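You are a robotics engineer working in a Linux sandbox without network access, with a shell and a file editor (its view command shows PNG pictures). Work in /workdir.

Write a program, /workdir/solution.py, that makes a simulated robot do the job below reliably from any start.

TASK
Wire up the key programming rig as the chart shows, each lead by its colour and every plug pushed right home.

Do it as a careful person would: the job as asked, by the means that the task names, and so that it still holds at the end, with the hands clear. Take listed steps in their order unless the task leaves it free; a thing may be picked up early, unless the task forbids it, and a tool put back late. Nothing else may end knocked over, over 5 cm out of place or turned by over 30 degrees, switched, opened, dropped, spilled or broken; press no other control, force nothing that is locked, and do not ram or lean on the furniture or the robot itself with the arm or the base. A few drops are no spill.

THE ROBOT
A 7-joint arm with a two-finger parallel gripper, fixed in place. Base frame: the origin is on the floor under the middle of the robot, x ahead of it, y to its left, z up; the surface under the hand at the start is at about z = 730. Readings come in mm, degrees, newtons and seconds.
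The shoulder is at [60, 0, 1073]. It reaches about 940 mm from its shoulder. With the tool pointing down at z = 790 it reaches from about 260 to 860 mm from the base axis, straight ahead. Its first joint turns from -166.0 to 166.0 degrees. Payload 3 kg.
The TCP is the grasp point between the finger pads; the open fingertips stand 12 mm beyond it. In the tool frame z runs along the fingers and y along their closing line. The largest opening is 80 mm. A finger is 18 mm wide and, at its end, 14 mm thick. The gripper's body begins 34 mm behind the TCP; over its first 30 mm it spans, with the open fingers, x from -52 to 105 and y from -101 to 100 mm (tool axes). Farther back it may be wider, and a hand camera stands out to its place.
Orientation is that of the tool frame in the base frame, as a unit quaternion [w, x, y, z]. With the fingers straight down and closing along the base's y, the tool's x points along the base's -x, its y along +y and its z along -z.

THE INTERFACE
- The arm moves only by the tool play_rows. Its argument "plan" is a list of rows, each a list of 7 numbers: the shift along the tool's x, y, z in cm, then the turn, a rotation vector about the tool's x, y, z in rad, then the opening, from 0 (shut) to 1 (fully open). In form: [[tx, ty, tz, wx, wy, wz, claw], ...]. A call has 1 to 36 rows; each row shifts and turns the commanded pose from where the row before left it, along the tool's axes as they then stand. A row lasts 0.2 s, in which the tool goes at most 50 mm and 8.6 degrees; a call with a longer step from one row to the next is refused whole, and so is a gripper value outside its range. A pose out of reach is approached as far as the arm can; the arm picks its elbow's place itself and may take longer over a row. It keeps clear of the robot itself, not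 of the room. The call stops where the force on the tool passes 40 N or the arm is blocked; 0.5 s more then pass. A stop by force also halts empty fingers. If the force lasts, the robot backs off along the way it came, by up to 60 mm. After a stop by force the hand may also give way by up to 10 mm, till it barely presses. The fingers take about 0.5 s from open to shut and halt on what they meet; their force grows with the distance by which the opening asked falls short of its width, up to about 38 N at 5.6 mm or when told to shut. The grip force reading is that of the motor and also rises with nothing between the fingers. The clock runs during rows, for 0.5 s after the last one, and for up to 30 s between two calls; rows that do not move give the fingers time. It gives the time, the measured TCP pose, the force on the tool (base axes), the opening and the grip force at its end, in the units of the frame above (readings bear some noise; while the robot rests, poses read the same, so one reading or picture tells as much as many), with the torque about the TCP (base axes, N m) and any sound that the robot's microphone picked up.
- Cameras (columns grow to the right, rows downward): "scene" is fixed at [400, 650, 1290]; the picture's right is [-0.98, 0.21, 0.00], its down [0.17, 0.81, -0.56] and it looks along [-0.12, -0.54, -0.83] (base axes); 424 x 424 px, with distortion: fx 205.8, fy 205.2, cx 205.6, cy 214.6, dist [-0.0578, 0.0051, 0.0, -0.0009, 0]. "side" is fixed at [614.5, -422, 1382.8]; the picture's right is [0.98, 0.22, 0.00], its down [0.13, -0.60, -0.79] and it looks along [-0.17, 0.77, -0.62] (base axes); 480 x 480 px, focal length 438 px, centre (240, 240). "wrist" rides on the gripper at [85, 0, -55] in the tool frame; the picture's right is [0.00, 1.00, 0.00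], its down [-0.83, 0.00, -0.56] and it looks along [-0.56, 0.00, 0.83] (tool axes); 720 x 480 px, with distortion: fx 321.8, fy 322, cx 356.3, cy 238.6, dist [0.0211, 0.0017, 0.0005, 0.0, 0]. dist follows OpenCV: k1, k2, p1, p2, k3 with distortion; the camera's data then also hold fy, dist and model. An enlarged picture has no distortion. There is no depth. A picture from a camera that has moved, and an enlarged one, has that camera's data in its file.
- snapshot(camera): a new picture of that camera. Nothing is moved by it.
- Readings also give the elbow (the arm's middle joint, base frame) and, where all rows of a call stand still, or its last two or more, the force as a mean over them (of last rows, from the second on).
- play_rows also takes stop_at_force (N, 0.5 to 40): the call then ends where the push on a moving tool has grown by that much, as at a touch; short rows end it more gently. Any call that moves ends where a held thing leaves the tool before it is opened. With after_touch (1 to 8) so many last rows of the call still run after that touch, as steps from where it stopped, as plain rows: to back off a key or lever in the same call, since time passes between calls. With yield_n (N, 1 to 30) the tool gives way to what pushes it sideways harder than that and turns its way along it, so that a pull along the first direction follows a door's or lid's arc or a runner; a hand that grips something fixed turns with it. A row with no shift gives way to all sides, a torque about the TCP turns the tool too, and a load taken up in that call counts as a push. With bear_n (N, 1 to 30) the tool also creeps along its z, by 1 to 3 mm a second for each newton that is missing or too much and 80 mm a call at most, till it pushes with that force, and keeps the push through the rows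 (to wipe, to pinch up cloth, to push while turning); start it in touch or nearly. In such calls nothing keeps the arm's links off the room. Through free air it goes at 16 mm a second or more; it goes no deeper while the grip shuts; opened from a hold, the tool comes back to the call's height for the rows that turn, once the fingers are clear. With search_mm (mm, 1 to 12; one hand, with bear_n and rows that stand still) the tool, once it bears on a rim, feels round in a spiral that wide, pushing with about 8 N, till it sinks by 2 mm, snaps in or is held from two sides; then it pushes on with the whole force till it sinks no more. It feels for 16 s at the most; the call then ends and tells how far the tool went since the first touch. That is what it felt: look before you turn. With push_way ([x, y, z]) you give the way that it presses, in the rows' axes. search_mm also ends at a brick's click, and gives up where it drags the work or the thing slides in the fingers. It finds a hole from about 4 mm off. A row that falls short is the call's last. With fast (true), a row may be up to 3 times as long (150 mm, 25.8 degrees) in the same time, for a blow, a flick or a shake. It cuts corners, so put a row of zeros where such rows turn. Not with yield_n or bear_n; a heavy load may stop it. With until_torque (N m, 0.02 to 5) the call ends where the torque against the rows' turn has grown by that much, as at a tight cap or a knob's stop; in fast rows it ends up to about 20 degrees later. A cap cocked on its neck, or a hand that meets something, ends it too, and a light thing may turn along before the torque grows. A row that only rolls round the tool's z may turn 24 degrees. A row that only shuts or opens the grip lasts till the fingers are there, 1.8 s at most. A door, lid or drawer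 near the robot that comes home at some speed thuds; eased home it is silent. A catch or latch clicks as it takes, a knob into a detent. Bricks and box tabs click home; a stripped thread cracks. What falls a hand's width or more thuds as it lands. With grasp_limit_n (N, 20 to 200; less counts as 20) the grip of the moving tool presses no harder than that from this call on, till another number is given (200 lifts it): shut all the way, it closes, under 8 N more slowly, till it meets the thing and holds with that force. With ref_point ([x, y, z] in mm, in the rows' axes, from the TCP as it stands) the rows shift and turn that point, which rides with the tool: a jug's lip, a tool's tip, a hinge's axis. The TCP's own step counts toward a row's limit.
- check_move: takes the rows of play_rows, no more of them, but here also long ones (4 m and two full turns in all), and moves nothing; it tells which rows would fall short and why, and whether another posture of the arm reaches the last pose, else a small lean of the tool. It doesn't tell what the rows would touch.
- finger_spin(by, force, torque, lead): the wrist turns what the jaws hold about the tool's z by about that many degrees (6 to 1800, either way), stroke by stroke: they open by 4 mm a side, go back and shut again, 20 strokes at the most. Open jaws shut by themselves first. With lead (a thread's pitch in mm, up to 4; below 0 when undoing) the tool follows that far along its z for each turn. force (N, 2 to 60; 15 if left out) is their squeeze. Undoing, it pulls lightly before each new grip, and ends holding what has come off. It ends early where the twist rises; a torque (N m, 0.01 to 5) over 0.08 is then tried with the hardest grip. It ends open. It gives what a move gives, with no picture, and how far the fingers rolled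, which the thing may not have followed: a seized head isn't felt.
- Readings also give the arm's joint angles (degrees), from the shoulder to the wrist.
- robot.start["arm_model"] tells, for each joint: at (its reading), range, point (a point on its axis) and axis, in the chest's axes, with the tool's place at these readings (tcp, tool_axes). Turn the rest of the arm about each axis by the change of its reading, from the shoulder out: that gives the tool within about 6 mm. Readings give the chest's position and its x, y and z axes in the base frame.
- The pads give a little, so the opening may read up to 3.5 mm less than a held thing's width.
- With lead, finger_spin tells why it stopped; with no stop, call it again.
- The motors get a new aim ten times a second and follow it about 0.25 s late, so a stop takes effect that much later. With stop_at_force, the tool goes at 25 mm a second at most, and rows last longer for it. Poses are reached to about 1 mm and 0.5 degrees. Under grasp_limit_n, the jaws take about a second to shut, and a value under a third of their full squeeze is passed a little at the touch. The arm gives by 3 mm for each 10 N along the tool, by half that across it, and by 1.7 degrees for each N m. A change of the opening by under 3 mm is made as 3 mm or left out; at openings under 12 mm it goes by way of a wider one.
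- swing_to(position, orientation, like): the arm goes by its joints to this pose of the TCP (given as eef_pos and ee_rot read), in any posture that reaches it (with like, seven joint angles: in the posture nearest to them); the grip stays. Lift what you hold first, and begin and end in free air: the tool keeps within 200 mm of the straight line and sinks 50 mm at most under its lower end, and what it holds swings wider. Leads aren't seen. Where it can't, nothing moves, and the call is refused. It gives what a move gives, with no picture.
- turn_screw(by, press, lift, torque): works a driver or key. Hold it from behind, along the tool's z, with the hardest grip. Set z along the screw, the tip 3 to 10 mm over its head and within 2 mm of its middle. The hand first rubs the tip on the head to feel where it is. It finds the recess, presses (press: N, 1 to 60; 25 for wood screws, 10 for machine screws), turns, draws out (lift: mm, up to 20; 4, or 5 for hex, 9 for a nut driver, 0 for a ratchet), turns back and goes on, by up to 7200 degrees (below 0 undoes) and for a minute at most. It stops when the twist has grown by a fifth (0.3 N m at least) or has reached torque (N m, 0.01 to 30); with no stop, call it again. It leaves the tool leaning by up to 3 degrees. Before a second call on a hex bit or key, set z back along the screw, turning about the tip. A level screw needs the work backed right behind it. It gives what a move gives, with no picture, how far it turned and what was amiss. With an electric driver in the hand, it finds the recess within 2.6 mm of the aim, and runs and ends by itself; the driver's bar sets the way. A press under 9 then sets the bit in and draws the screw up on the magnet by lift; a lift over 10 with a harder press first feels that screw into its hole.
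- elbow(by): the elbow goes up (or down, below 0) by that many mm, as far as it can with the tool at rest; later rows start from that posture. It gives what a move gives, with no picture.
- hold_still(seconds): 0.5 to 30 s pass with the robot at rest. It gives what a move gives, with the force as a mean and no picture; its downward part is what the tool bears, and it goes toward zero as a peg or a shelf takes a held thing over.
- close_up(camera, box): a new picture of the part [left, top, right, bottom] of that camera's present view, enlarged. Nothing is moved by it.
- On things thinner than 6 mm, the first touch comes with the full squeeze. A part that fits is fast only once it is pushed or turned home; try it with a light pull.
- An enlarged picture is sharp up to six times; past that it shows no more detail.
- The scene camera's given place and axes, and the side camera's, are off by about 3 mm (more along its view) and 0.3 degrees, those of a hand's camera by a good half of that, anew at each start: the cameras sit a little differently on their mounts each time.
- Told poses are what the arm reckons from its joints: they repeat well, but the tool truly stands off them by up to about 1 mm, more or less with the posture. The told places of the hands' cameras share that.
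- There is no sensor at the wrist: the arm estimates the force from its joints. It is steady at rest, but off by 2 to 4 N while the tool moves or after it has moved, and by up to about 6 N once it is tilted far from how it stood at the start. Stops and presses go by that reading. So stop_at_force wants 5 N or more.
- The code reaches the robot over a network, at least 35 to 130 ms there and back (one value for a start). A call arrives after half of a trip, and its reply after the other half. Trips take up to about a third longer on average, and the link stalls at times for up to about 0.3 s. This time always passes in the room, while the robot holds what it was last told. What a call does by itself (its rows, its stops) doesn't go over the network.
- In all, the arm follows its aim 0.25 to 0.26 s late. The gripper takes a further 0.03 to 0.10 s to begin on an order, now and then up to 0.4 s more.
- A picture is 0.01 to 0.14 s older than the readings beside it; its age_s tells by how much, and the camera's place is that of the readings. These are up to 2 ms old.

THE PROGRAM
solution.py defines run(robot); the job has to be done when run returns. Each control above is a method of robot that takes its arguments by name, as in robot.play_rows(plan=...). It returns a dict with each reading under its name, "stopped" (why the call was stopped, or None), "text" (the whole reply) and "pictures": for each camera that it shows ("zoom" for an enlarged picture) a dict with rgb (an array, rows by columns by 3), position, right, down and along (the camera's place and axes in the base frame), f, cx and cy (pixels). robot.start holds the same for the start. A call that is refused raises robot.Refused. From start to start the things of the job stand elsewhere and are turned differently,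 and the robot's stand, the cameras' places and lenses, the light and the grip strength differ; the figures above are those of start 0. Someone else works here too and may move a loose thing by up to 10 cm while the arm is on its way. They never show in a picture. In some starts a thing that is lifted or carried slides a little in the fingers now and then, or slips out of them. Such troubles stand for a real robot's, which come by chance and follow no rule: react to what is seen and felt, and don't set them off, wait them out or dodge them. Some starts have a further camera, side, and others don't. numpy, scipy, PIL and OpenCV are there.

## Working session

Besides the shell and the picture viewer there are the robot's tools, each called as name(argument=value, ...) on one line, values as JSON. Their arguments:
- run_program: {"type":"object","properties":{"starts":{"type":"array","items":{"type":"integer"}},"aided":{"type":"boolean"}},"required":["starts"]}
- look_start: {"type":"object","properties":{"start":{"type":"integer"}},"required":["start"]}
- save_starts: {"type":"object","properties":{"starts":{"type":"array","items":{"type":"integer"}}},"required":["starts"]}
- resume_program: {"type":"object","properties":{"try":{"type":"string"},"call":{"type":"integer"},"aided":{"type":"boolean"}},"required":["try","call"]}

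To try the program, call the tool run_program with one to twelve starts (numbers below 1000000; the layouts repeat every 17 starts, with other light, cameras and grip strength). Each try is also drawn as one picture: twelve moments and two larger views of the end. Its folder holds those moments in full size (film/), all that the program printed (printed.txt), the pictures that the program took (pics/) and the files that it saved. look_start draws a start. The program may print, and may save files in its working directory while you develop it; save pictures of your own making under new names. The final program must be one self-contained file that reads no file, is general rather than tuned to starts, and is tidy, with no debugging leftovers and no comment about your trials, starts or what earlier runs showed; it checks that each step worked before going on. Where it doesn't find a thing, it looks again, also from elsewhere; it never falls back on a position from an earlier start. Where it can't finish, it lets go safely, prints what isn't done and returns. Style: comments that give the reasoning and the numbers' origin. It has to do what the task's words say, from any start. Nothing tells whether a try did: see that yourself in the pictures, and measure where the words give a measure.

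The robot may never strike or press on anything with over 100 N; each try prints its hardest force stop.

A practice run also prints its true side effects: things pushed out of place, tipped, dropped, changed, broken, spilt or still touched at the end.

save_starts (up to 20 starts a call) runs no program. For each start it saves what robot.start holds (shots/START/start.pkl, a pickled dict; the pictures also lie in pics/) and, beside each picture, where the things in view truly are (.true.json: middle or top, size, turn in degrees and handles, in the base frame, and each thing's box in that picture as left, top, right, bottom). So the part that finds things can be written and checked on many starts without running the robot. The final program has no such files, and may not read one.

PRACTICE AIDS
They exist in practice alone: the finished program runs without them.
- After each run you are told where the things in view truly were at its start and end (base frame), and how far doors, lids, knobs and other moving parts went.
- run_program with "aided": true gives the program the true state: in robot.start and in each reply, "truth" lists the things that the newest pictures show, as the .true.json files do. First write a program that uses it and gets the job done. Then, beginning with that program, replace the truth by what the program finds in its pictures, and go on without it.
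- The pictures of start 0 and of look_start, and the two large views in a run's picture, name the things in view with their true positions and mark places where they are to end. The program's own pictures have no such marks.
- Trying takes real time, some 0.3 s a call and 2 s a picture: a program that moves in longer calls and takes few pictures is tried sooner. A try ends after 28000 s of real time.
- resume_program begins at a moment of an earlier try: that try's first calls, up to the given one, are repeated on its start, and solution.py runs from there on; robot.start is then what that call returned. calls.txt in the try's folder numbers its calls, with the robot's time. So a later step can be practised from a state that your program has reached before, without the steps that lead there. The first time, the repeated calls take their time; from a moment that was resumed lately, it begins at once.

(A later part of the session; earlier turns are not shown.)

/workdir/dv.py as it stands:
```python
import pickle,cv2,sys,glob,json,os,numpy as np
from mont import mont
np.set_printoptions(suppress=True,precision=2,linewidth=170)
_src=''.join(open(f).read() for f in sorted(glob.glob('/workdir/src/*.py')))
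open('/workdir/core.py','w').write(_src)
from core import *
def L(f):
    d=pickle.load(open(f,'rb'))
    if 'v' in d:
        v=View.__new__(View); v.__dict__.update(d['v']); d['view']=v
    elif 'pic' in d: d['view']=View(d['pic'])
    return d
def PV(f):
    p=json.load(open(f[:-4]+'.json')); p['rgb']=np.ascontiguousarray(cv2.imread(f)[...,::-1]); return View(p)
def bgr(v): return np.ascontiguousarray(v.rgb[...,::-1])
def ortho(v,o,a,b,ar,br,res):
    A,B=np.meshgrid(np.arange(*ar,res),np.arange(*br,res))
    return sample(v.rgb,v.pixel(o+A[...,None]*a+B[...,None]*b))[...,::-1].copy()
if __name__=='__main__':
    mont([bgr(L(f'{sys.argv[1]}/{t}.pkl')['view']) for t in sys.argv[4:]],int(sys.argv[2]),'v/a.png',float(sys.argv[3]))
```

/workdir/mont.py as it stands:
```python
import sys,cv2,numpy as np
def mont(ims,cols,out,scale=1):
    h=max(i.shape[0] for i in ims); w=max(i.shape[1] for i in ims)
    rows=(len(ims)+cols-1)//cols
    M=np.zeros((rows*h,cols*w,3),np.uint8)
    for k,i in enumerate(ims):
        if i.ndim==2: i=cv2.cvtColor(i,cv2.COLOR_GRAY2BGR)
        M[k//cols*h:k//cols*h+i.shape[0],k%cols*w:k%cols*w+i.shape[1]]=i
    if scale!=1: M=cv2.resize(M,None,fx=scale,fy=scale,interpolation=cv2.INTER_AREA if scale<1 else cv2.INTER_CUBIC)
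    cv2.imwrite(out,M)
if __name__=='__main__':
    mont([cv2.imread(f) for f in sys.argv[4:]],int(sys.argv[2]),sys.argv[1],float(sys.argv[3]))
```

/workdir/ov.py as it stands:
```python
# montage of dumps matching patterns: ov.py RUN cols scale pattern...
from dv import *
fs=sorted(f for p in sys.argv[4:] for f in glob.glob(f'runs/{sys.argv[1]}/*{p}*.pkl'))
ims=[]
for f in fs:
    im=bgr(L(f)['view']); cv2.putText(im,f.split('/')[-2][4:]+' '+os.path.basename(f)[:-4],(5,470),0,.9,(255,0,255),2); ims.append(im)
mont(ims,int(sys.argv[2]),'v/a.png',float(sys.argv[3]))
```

View /workdir/v/a.png

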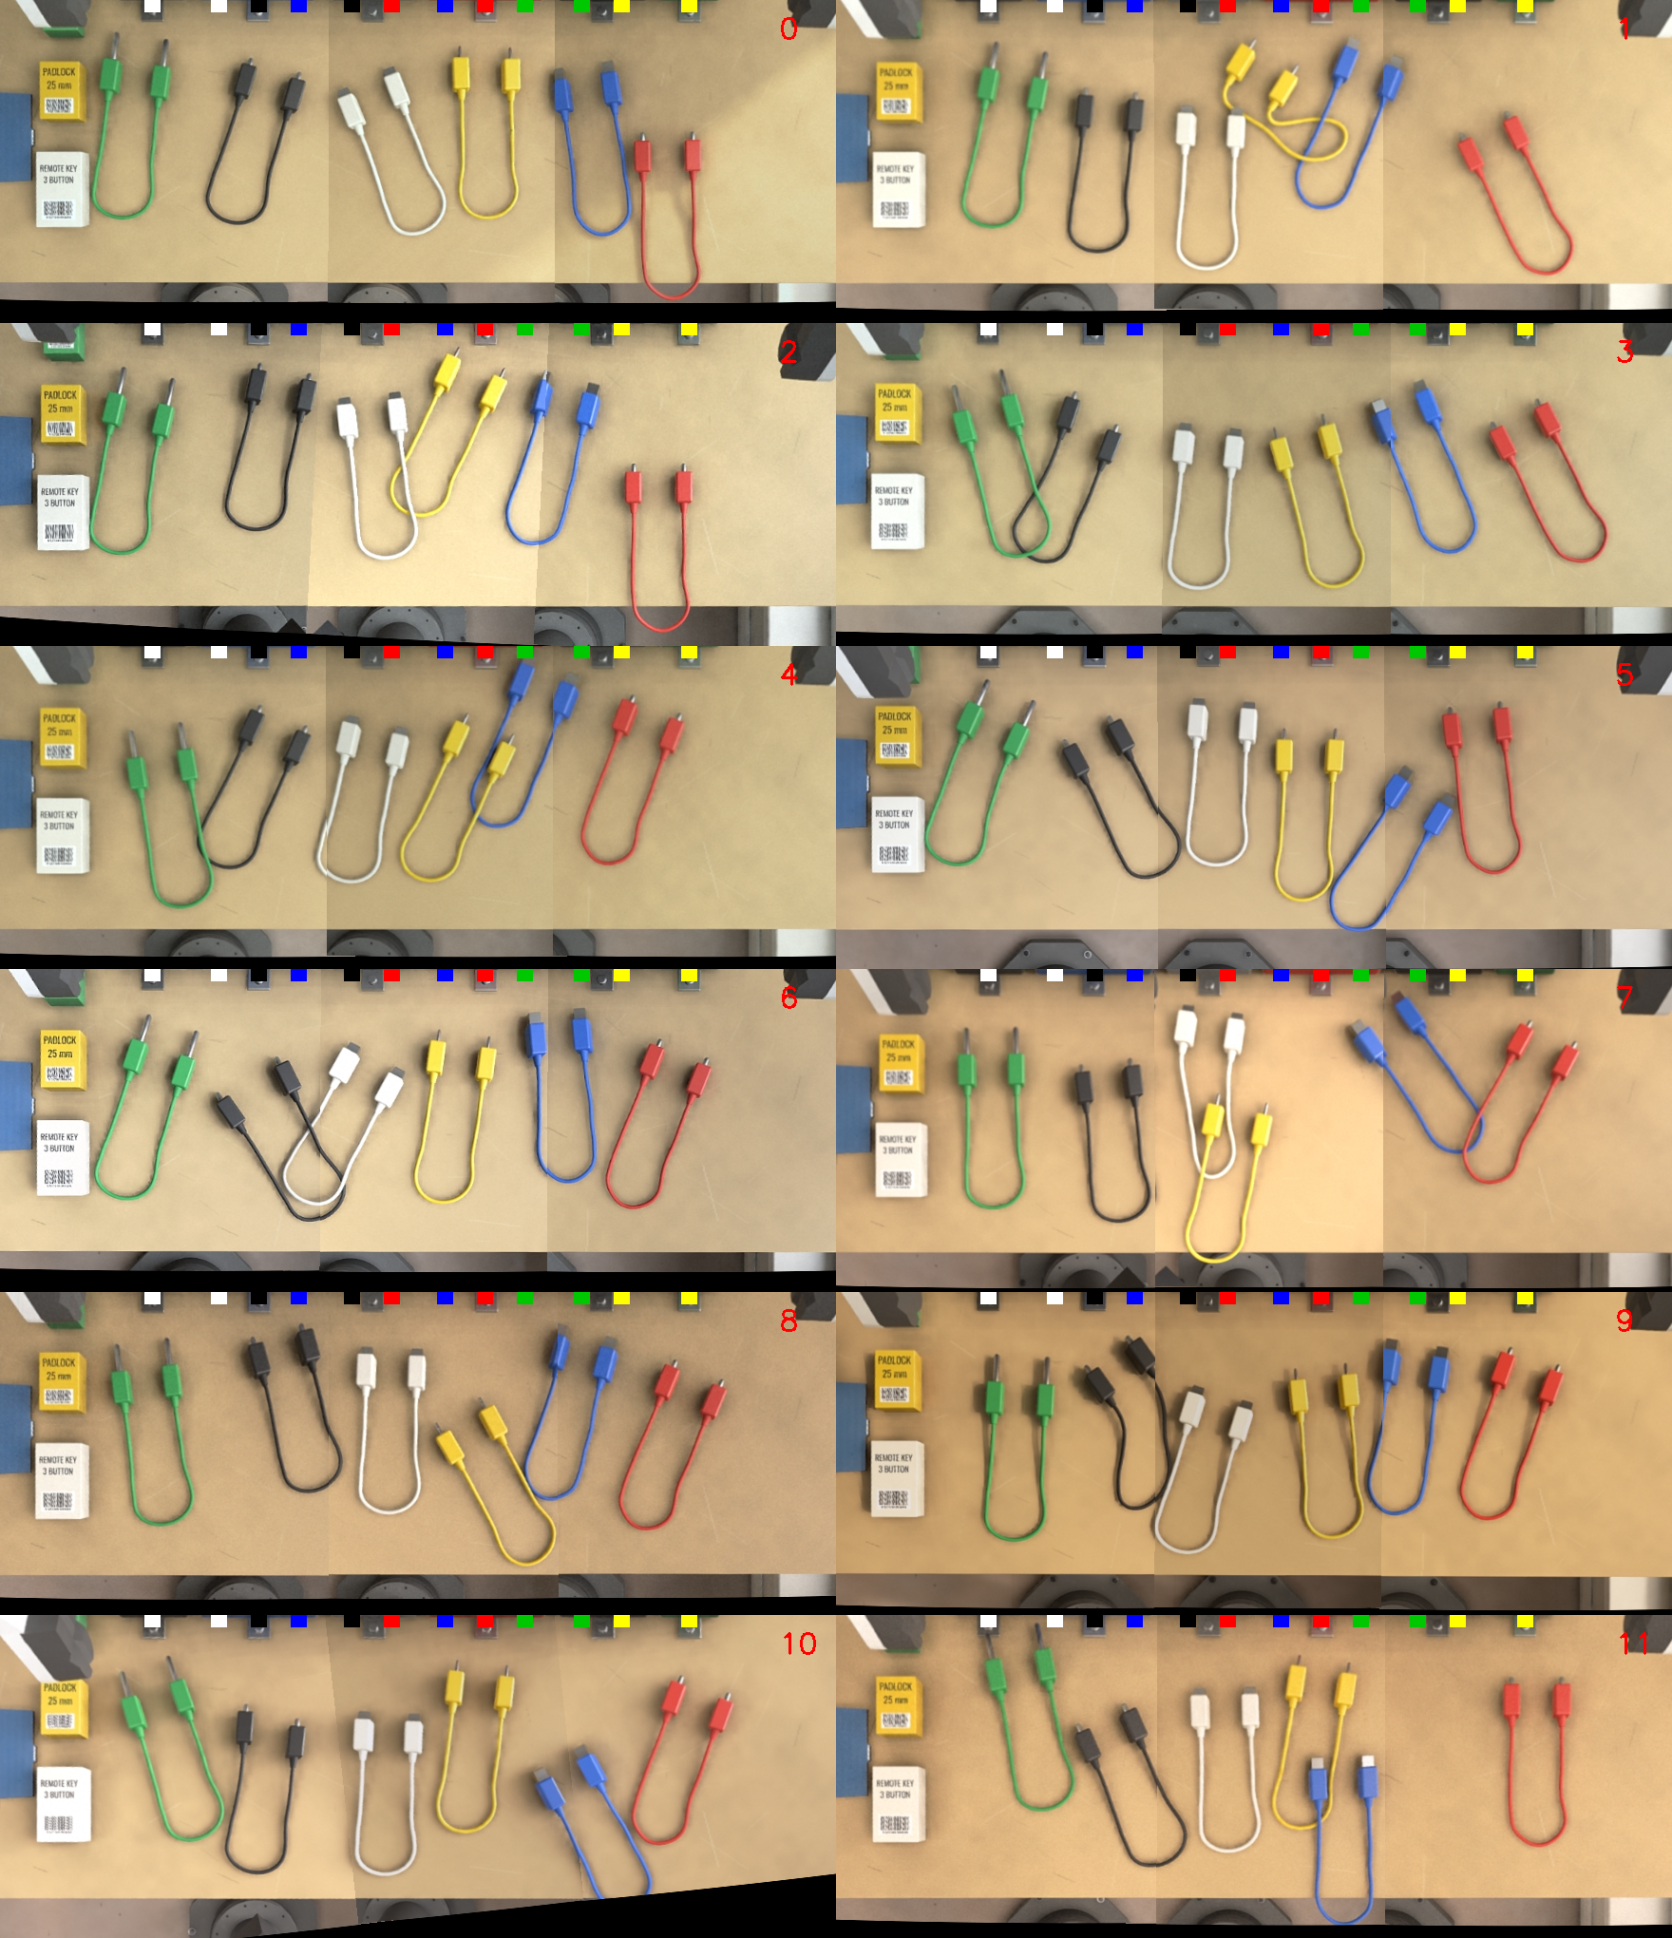

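```bash
cd /workdir && python3 ov.py 013_start10 4 0.6 over; head -60 runs/013_start10/log.txt | cut -c1-200 | grep -E "plan|pick"
```

```text
plan {'white': [211.0, 284.0], 'black': [89.0, 159.0], 'blue': [404.0, 477.0], 'red': [512.0, 611.0], 'green': [-31.0, 65.0], 'yellow': [302.0, 379.0]} 60.76 [['red', 630.0], ['yellow', None], ['blue'
pick red [596.7 106.    7.6] -19.04 1.0 cost 0.0 twist 0.0 open 27.2 pitch 10
pick red [561.6  87.2   7.6] 17.96 1.0 cost 0.0 twist 0.0 open 27.2 pitch 10
plan {'white': [212.0, 284.0], 'black': [89.0, 159.0], 'blue': [404.0, 476.0], 'red': [597.0, 666.0], 'green': [-31.0, 65.0], 'yellow': [302.0, 379.0]} 32.0 [['yellow', None], ['blue', 340.0], ['green
pick yellow [368.1  80.8   7.6] -7.04 1.0 cost 0.0 twist 0.0 open 27.2 pitch 10
pick yellow [447.2 112.5   7.6] 57.96 0.99 cost 0.0 twist 0.0 open 27.2 pitch 10
plan {'white': [212.0, 284.0], 'black': [89.0, 159.0], 'blue': [404.0, 478.0], 'red': [597.0, 667.0], 'green': [-32.0, 64.0]} 30.14 [['blue', 340.0], ['green', None], ['white', None], ['black', None],
pick blue [417.  188.3   7.6] 29.96 1.0 cost 0.12 twist 0.0 open 27.2 pitch 10
```

View /workdir/v/a.png

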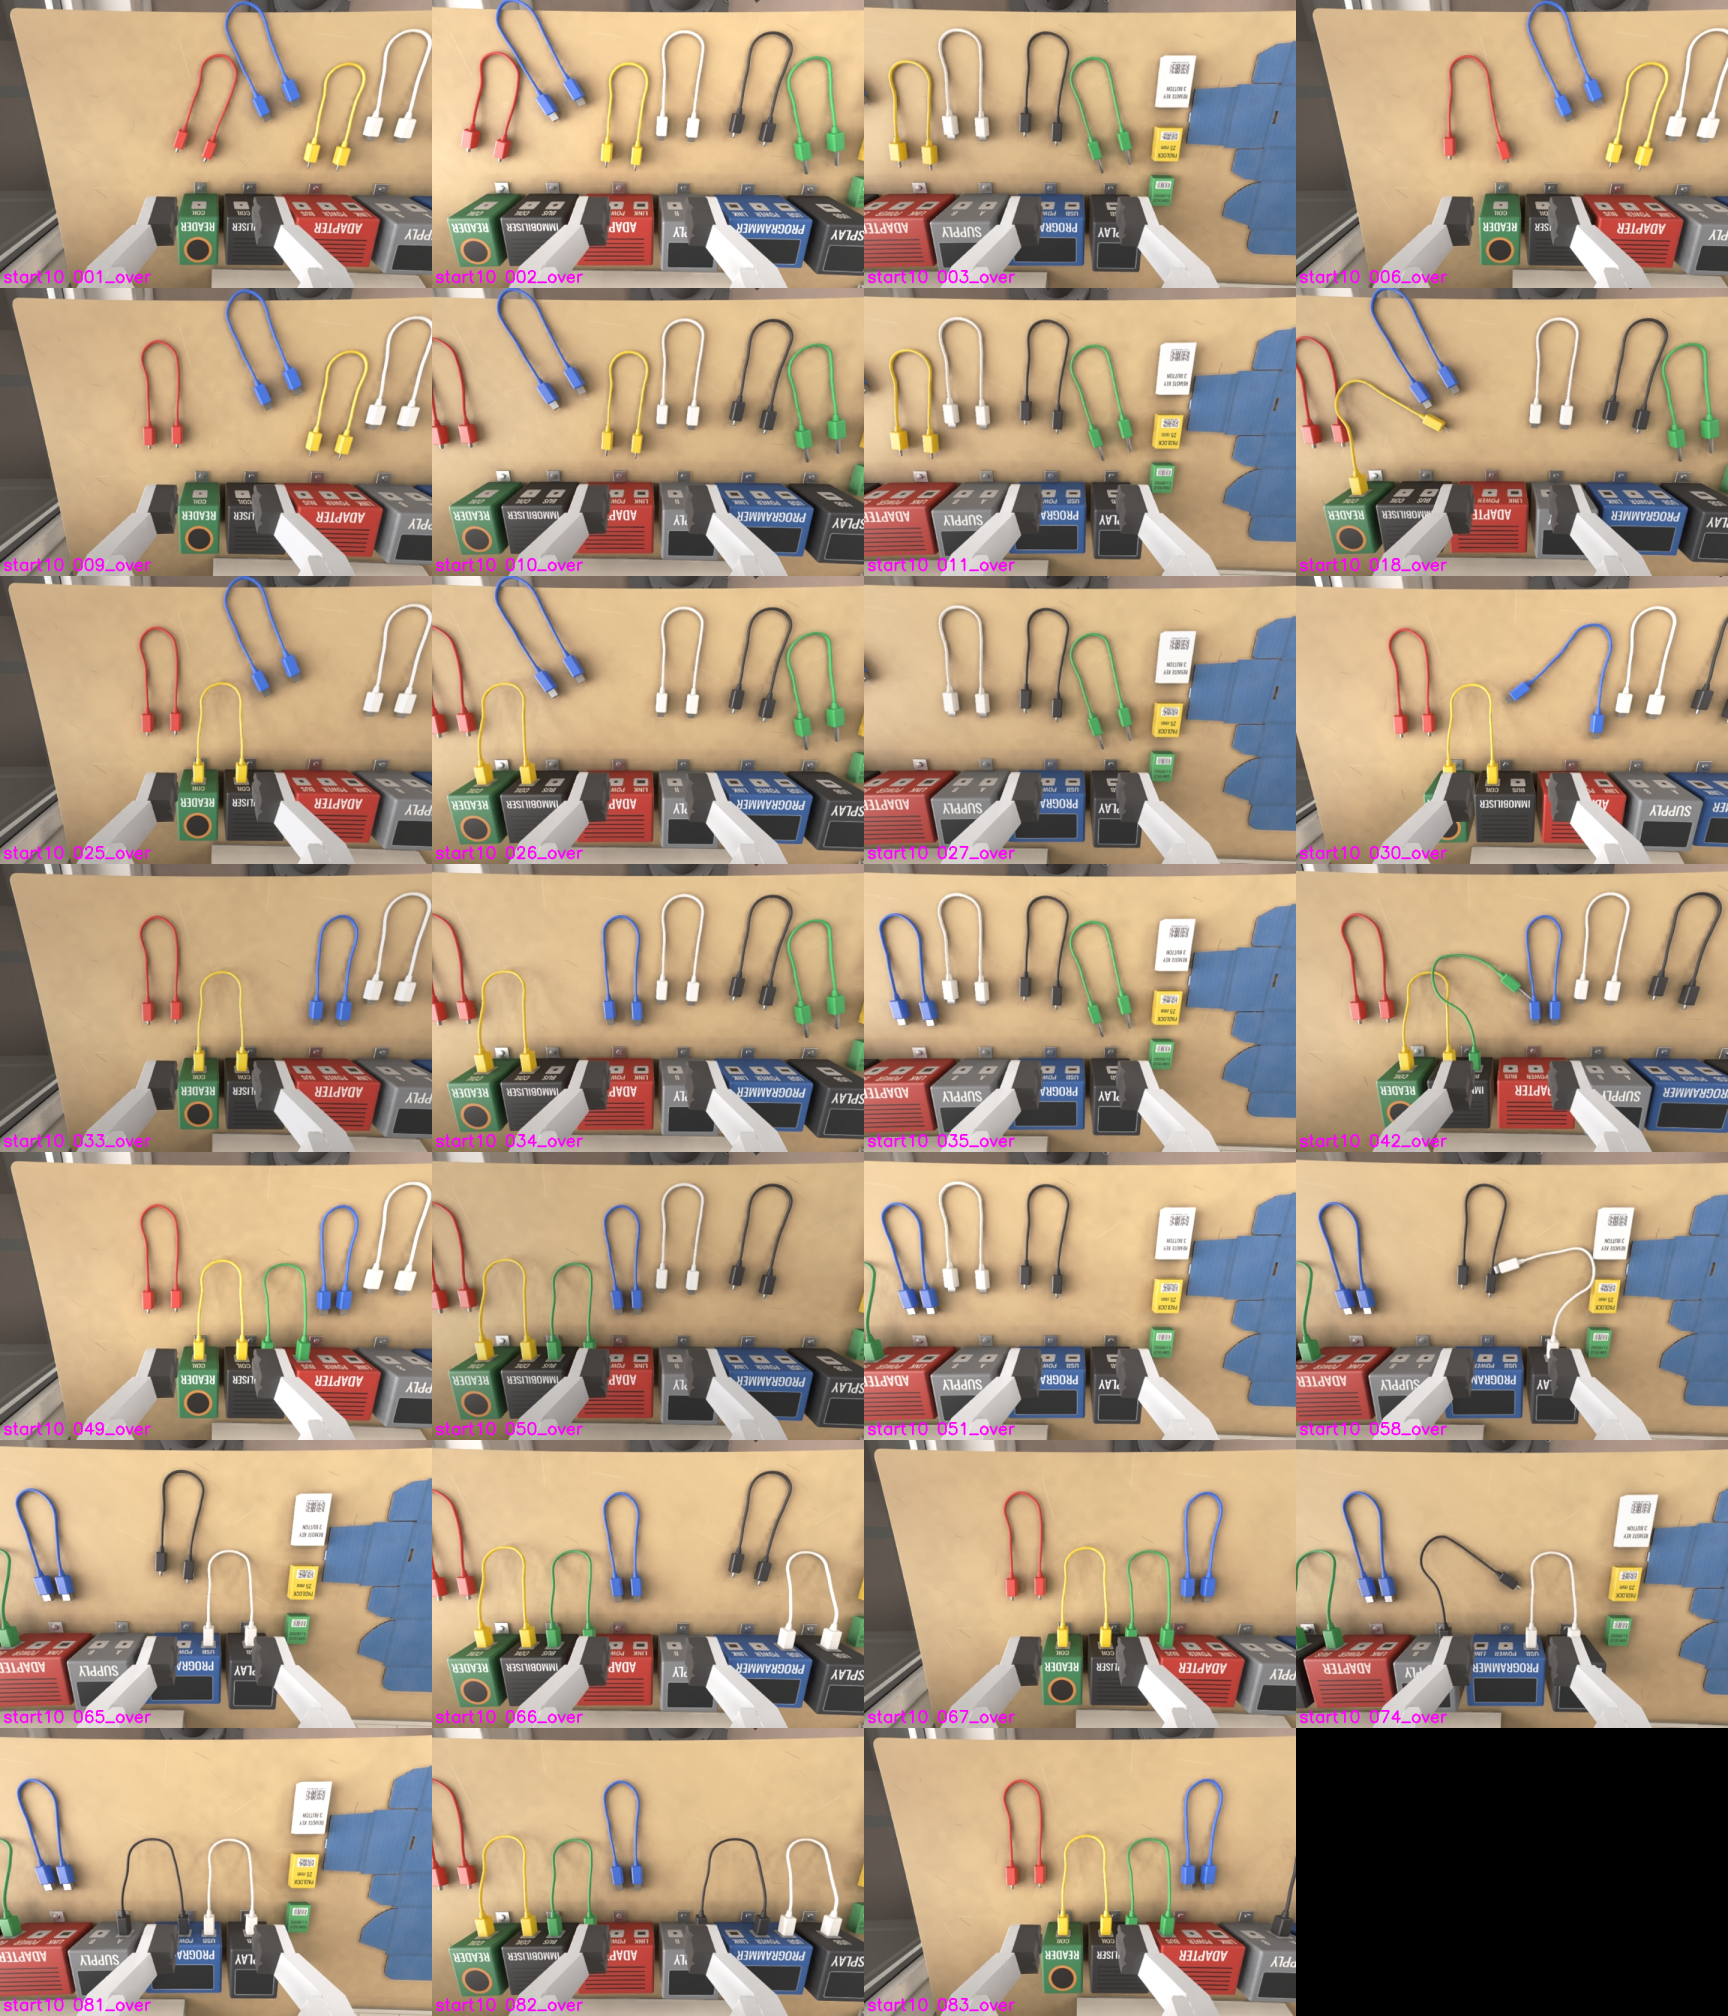

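```bash
cd /workdir && cat > t20.py <<'E'
from dv import *
for s in range(0,20):
    st=pickle.load(open(f'shots/{s}/start.pkl','rb'))
    th={}
    for f in glob.glob(f'shots/{s}/pics/*.true.json'):
        for t in json.load(open(f))['things']: th[t['name']]=t
    print(s,st['eef_pos'],st['chest position'],list(st['pictures']),th['green plug']['foot_top_z'],np.round(st['arm_model'][list(st['arm_model'])[0]][1]['point']) if 0 else '', [round(j) for j in st['joint angles']])
print(list(th)); 
for k,t in th.items():
    if 'plug' not in k and 'lead' not in k: print({a:b for a,b in t.items() if a!='box'})
print(st['arm_model'])
E
python3 t20.py | cut -c1-420; ls runs/008_start0 runs/008_start0/pics | head -40
```

```text
0 [242.8, 417.3, 1064.2] [-0.0, 0.1, 1073.0] ['scene', 'wrist', 'side'] [730.0, 745.0]  [66, -15, 1, 136, 0, 59, 66]
1 [308.5, 412.9, 999.2] [0.1, 0.1, 1072.9] ['scene', 'wrist', 'side'] [730.0, 745.0]  [58, -6, 0, 137, 0, 49, 59]
2 [477.3, 86.3, 1025.5] [0.0, -0.0, 1072.9] ['scene', 'wrist', 'side'] [730.0, 745.0]  [12, -18, 0, 145, 0, 53, 12]
3 [235.2, 360.9, 1075.8] [-0.0, 0.0, 1072.9] ['scene', 'wrist', 'side'] [730.0, 745.0]  [63, -26, 1, 144, 0, 62, 64]
4 [419.3, 244.6, 1058.3] [-0.2, 0.0, 1073.1] ['scene', 'wrist', 'side'] [730.0, 745.0]  [32, -19, 2, 141, 1, 58, 34]
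5 [464.1, 52.5, 1004.7] [-0.0, -0.2, 1073.1] ['scene', 'wrist', 'side'] [730.0, 745.0]  [7, -19, 0, 150, 0, 49, 7]
6 [365.0, 423.8, 1055.7] [-0.0, -0.1, 1073.0] ['scene', 'wrist', 'side'] [730.0, 745.0]  [53, -3, 1, 125, 0, 58, 54]
7 [509.6, -18.3, 1035.5] [0.0, -0.2, 1073.0] ['scene', 'wrist', 'side'] [730.0, 745.0]  [-1, -14, -1, 140, 0, 54, -2]
8 [75.9, 443.0, 1044.0] [0.1, -0.1, 1072.9] ['scene', 'wrist', 'side'] [730.0, 745.0]  [68, -17, 20, 140, 7, 56, 83]
9 [473.6, 61.9, 1041.8] [-0.0, 0.1, 1073.1] ['scene', 'wrist', 'side'] [730.0, 745.0]  [8, -20, 0, 145, 0, 56, 8]
10 [436.9, 337.8, 1047.2] [-0.1, -0.0, 1073.2] ['scene', 'wrist', 'side'] [730.0, 745.0]  [41, -6, 1, 129, 0, 57, 42]
11 [401.0, 87.4, 1064.6] [-0.1, 0.1, 1072.9] ['scene', 'wrist', 'side'] [730.0, 745.0]  [14, -35, 0, 153, 0, 62, 14]
12 [441.0, 45.6, 998.0] [0.0, 0.1, 1073.1] ['scene', 'wrist', 'side'] [730.0, 745.0]  [6, -23, 0, 154, 0, 49, 7]
13 [386.0, 21.5, 1070.7] [-0.1, -0.1, 1073.0] ['scene', 'wrist', 'side'] [730.0, 745.0]  [10, -41, -6, 156, -4, 65, 8]
14 [473.2, -106.4, 1043.6] [0.0, 0.1, 1073.1] ['scene', 'wrist', 'side'] [730.0, 745.0]  [-7, -19, -7, 143, -3, 56, -12]
15 [173.0, 418.9, 1022.6] [0.0, -0.0, 1072.9] ['scene', 'wrist', 'side'] [730.0, 745.0]  [75, -16, 0, 144, 0, 52, 75]
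16 [132.4, 350.5, 1106.0] [0.1, 0.2, 1072.9] ['scene', 'wrist', 'side'] [730.0, 745.0]  [76, -36, 2, 147, 1, 68, 78]
17 [431.2, -70.3, 1083.1] [-0.2, 0.2, 1073.0] ['scene', 'wrist', 'side'] [730.0, 745.0]  [-9, -31, -1, 147, -1, 64, -10]
18 [201.5, 473.4, 1087.0] [-0.0, 0.1, 1073.0] ['scene', 'wrist', 'side'] [730.0, 745.0]  [73, -10, 0, 127, 0, 62, 73]
19 [468.3, 300.7, 1091.6] [-0.1, -0.1, 1073.0] ['scene', 'wrist', 'side'] [730.0, 745.0]  [36, -8, 1, 124, 0, 63, 36]
['green lead', 'green plug', 'black lead', 'black plug', 'white lead', 'white plug', 'yellow lead', 'yellow plug', 'blue lead', 'blue plug', 'red lead']
{'at': [35.57, -7.8, 0.75, 124.44, 0.13, 63.38, 36.14], 'range': [[-164.0, 164.0], [-99.0, 99.0], [-164.0, 164.0], [6.0, 174.0], [-164.0, 164.0], [-33.0, 179.0], [-209.0, 119.0]], 'point': [[60.0, 0.0, 0.0], [60.0, 0.0, 0.0], [25.1, -25.0, 313.1], [90.9, 23.5, 324.3], [397.4, 248.5, 225.9], [397.4, 248.5, 225.9], [468.4, 300.6, 118.8]], 'axis': [[0.0, 0.0, 1.0], [-0.5817, 0.8134, 0.0], [-0.1104, -0.079, 0.9907], [-0.
runs/008_start0:
calls.txt
chart.pkl
f0.pkl
f17.pkl
f80_-1.pkl
f80_1.pkl
film
film.png
near0.pkl
near1.pkl
near2.pkl
near3.pkl
near4.pkl
nearz0.pkl
nearz1.pkl
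nearz2.pkl
nearz3.pkl
nearz4.pkl
pics
printed.txt
rig0.pkl
rig1.pkl
rig2.pkl
solution.py
top0.pkl
top1.pkl
top2.pkl

runs/008_start0/pics:
000_scene.json
000_scene.png
000_side.json
000_side.png
000_wrist.json
000_wrist.png
002_wrist.json
002_wrist.png
005_wrist.json
005_wrist.png
```

```bash
cd /workdir && python3 - <<'E'
from dv import *
ims=[bgr(L(f'runs/008_start{s}/chart.pkl')['view']) for s in (0,3,7,9)]
mont(ims,2,'v/a.png',1.2)
E
```

```text
(no output)
```

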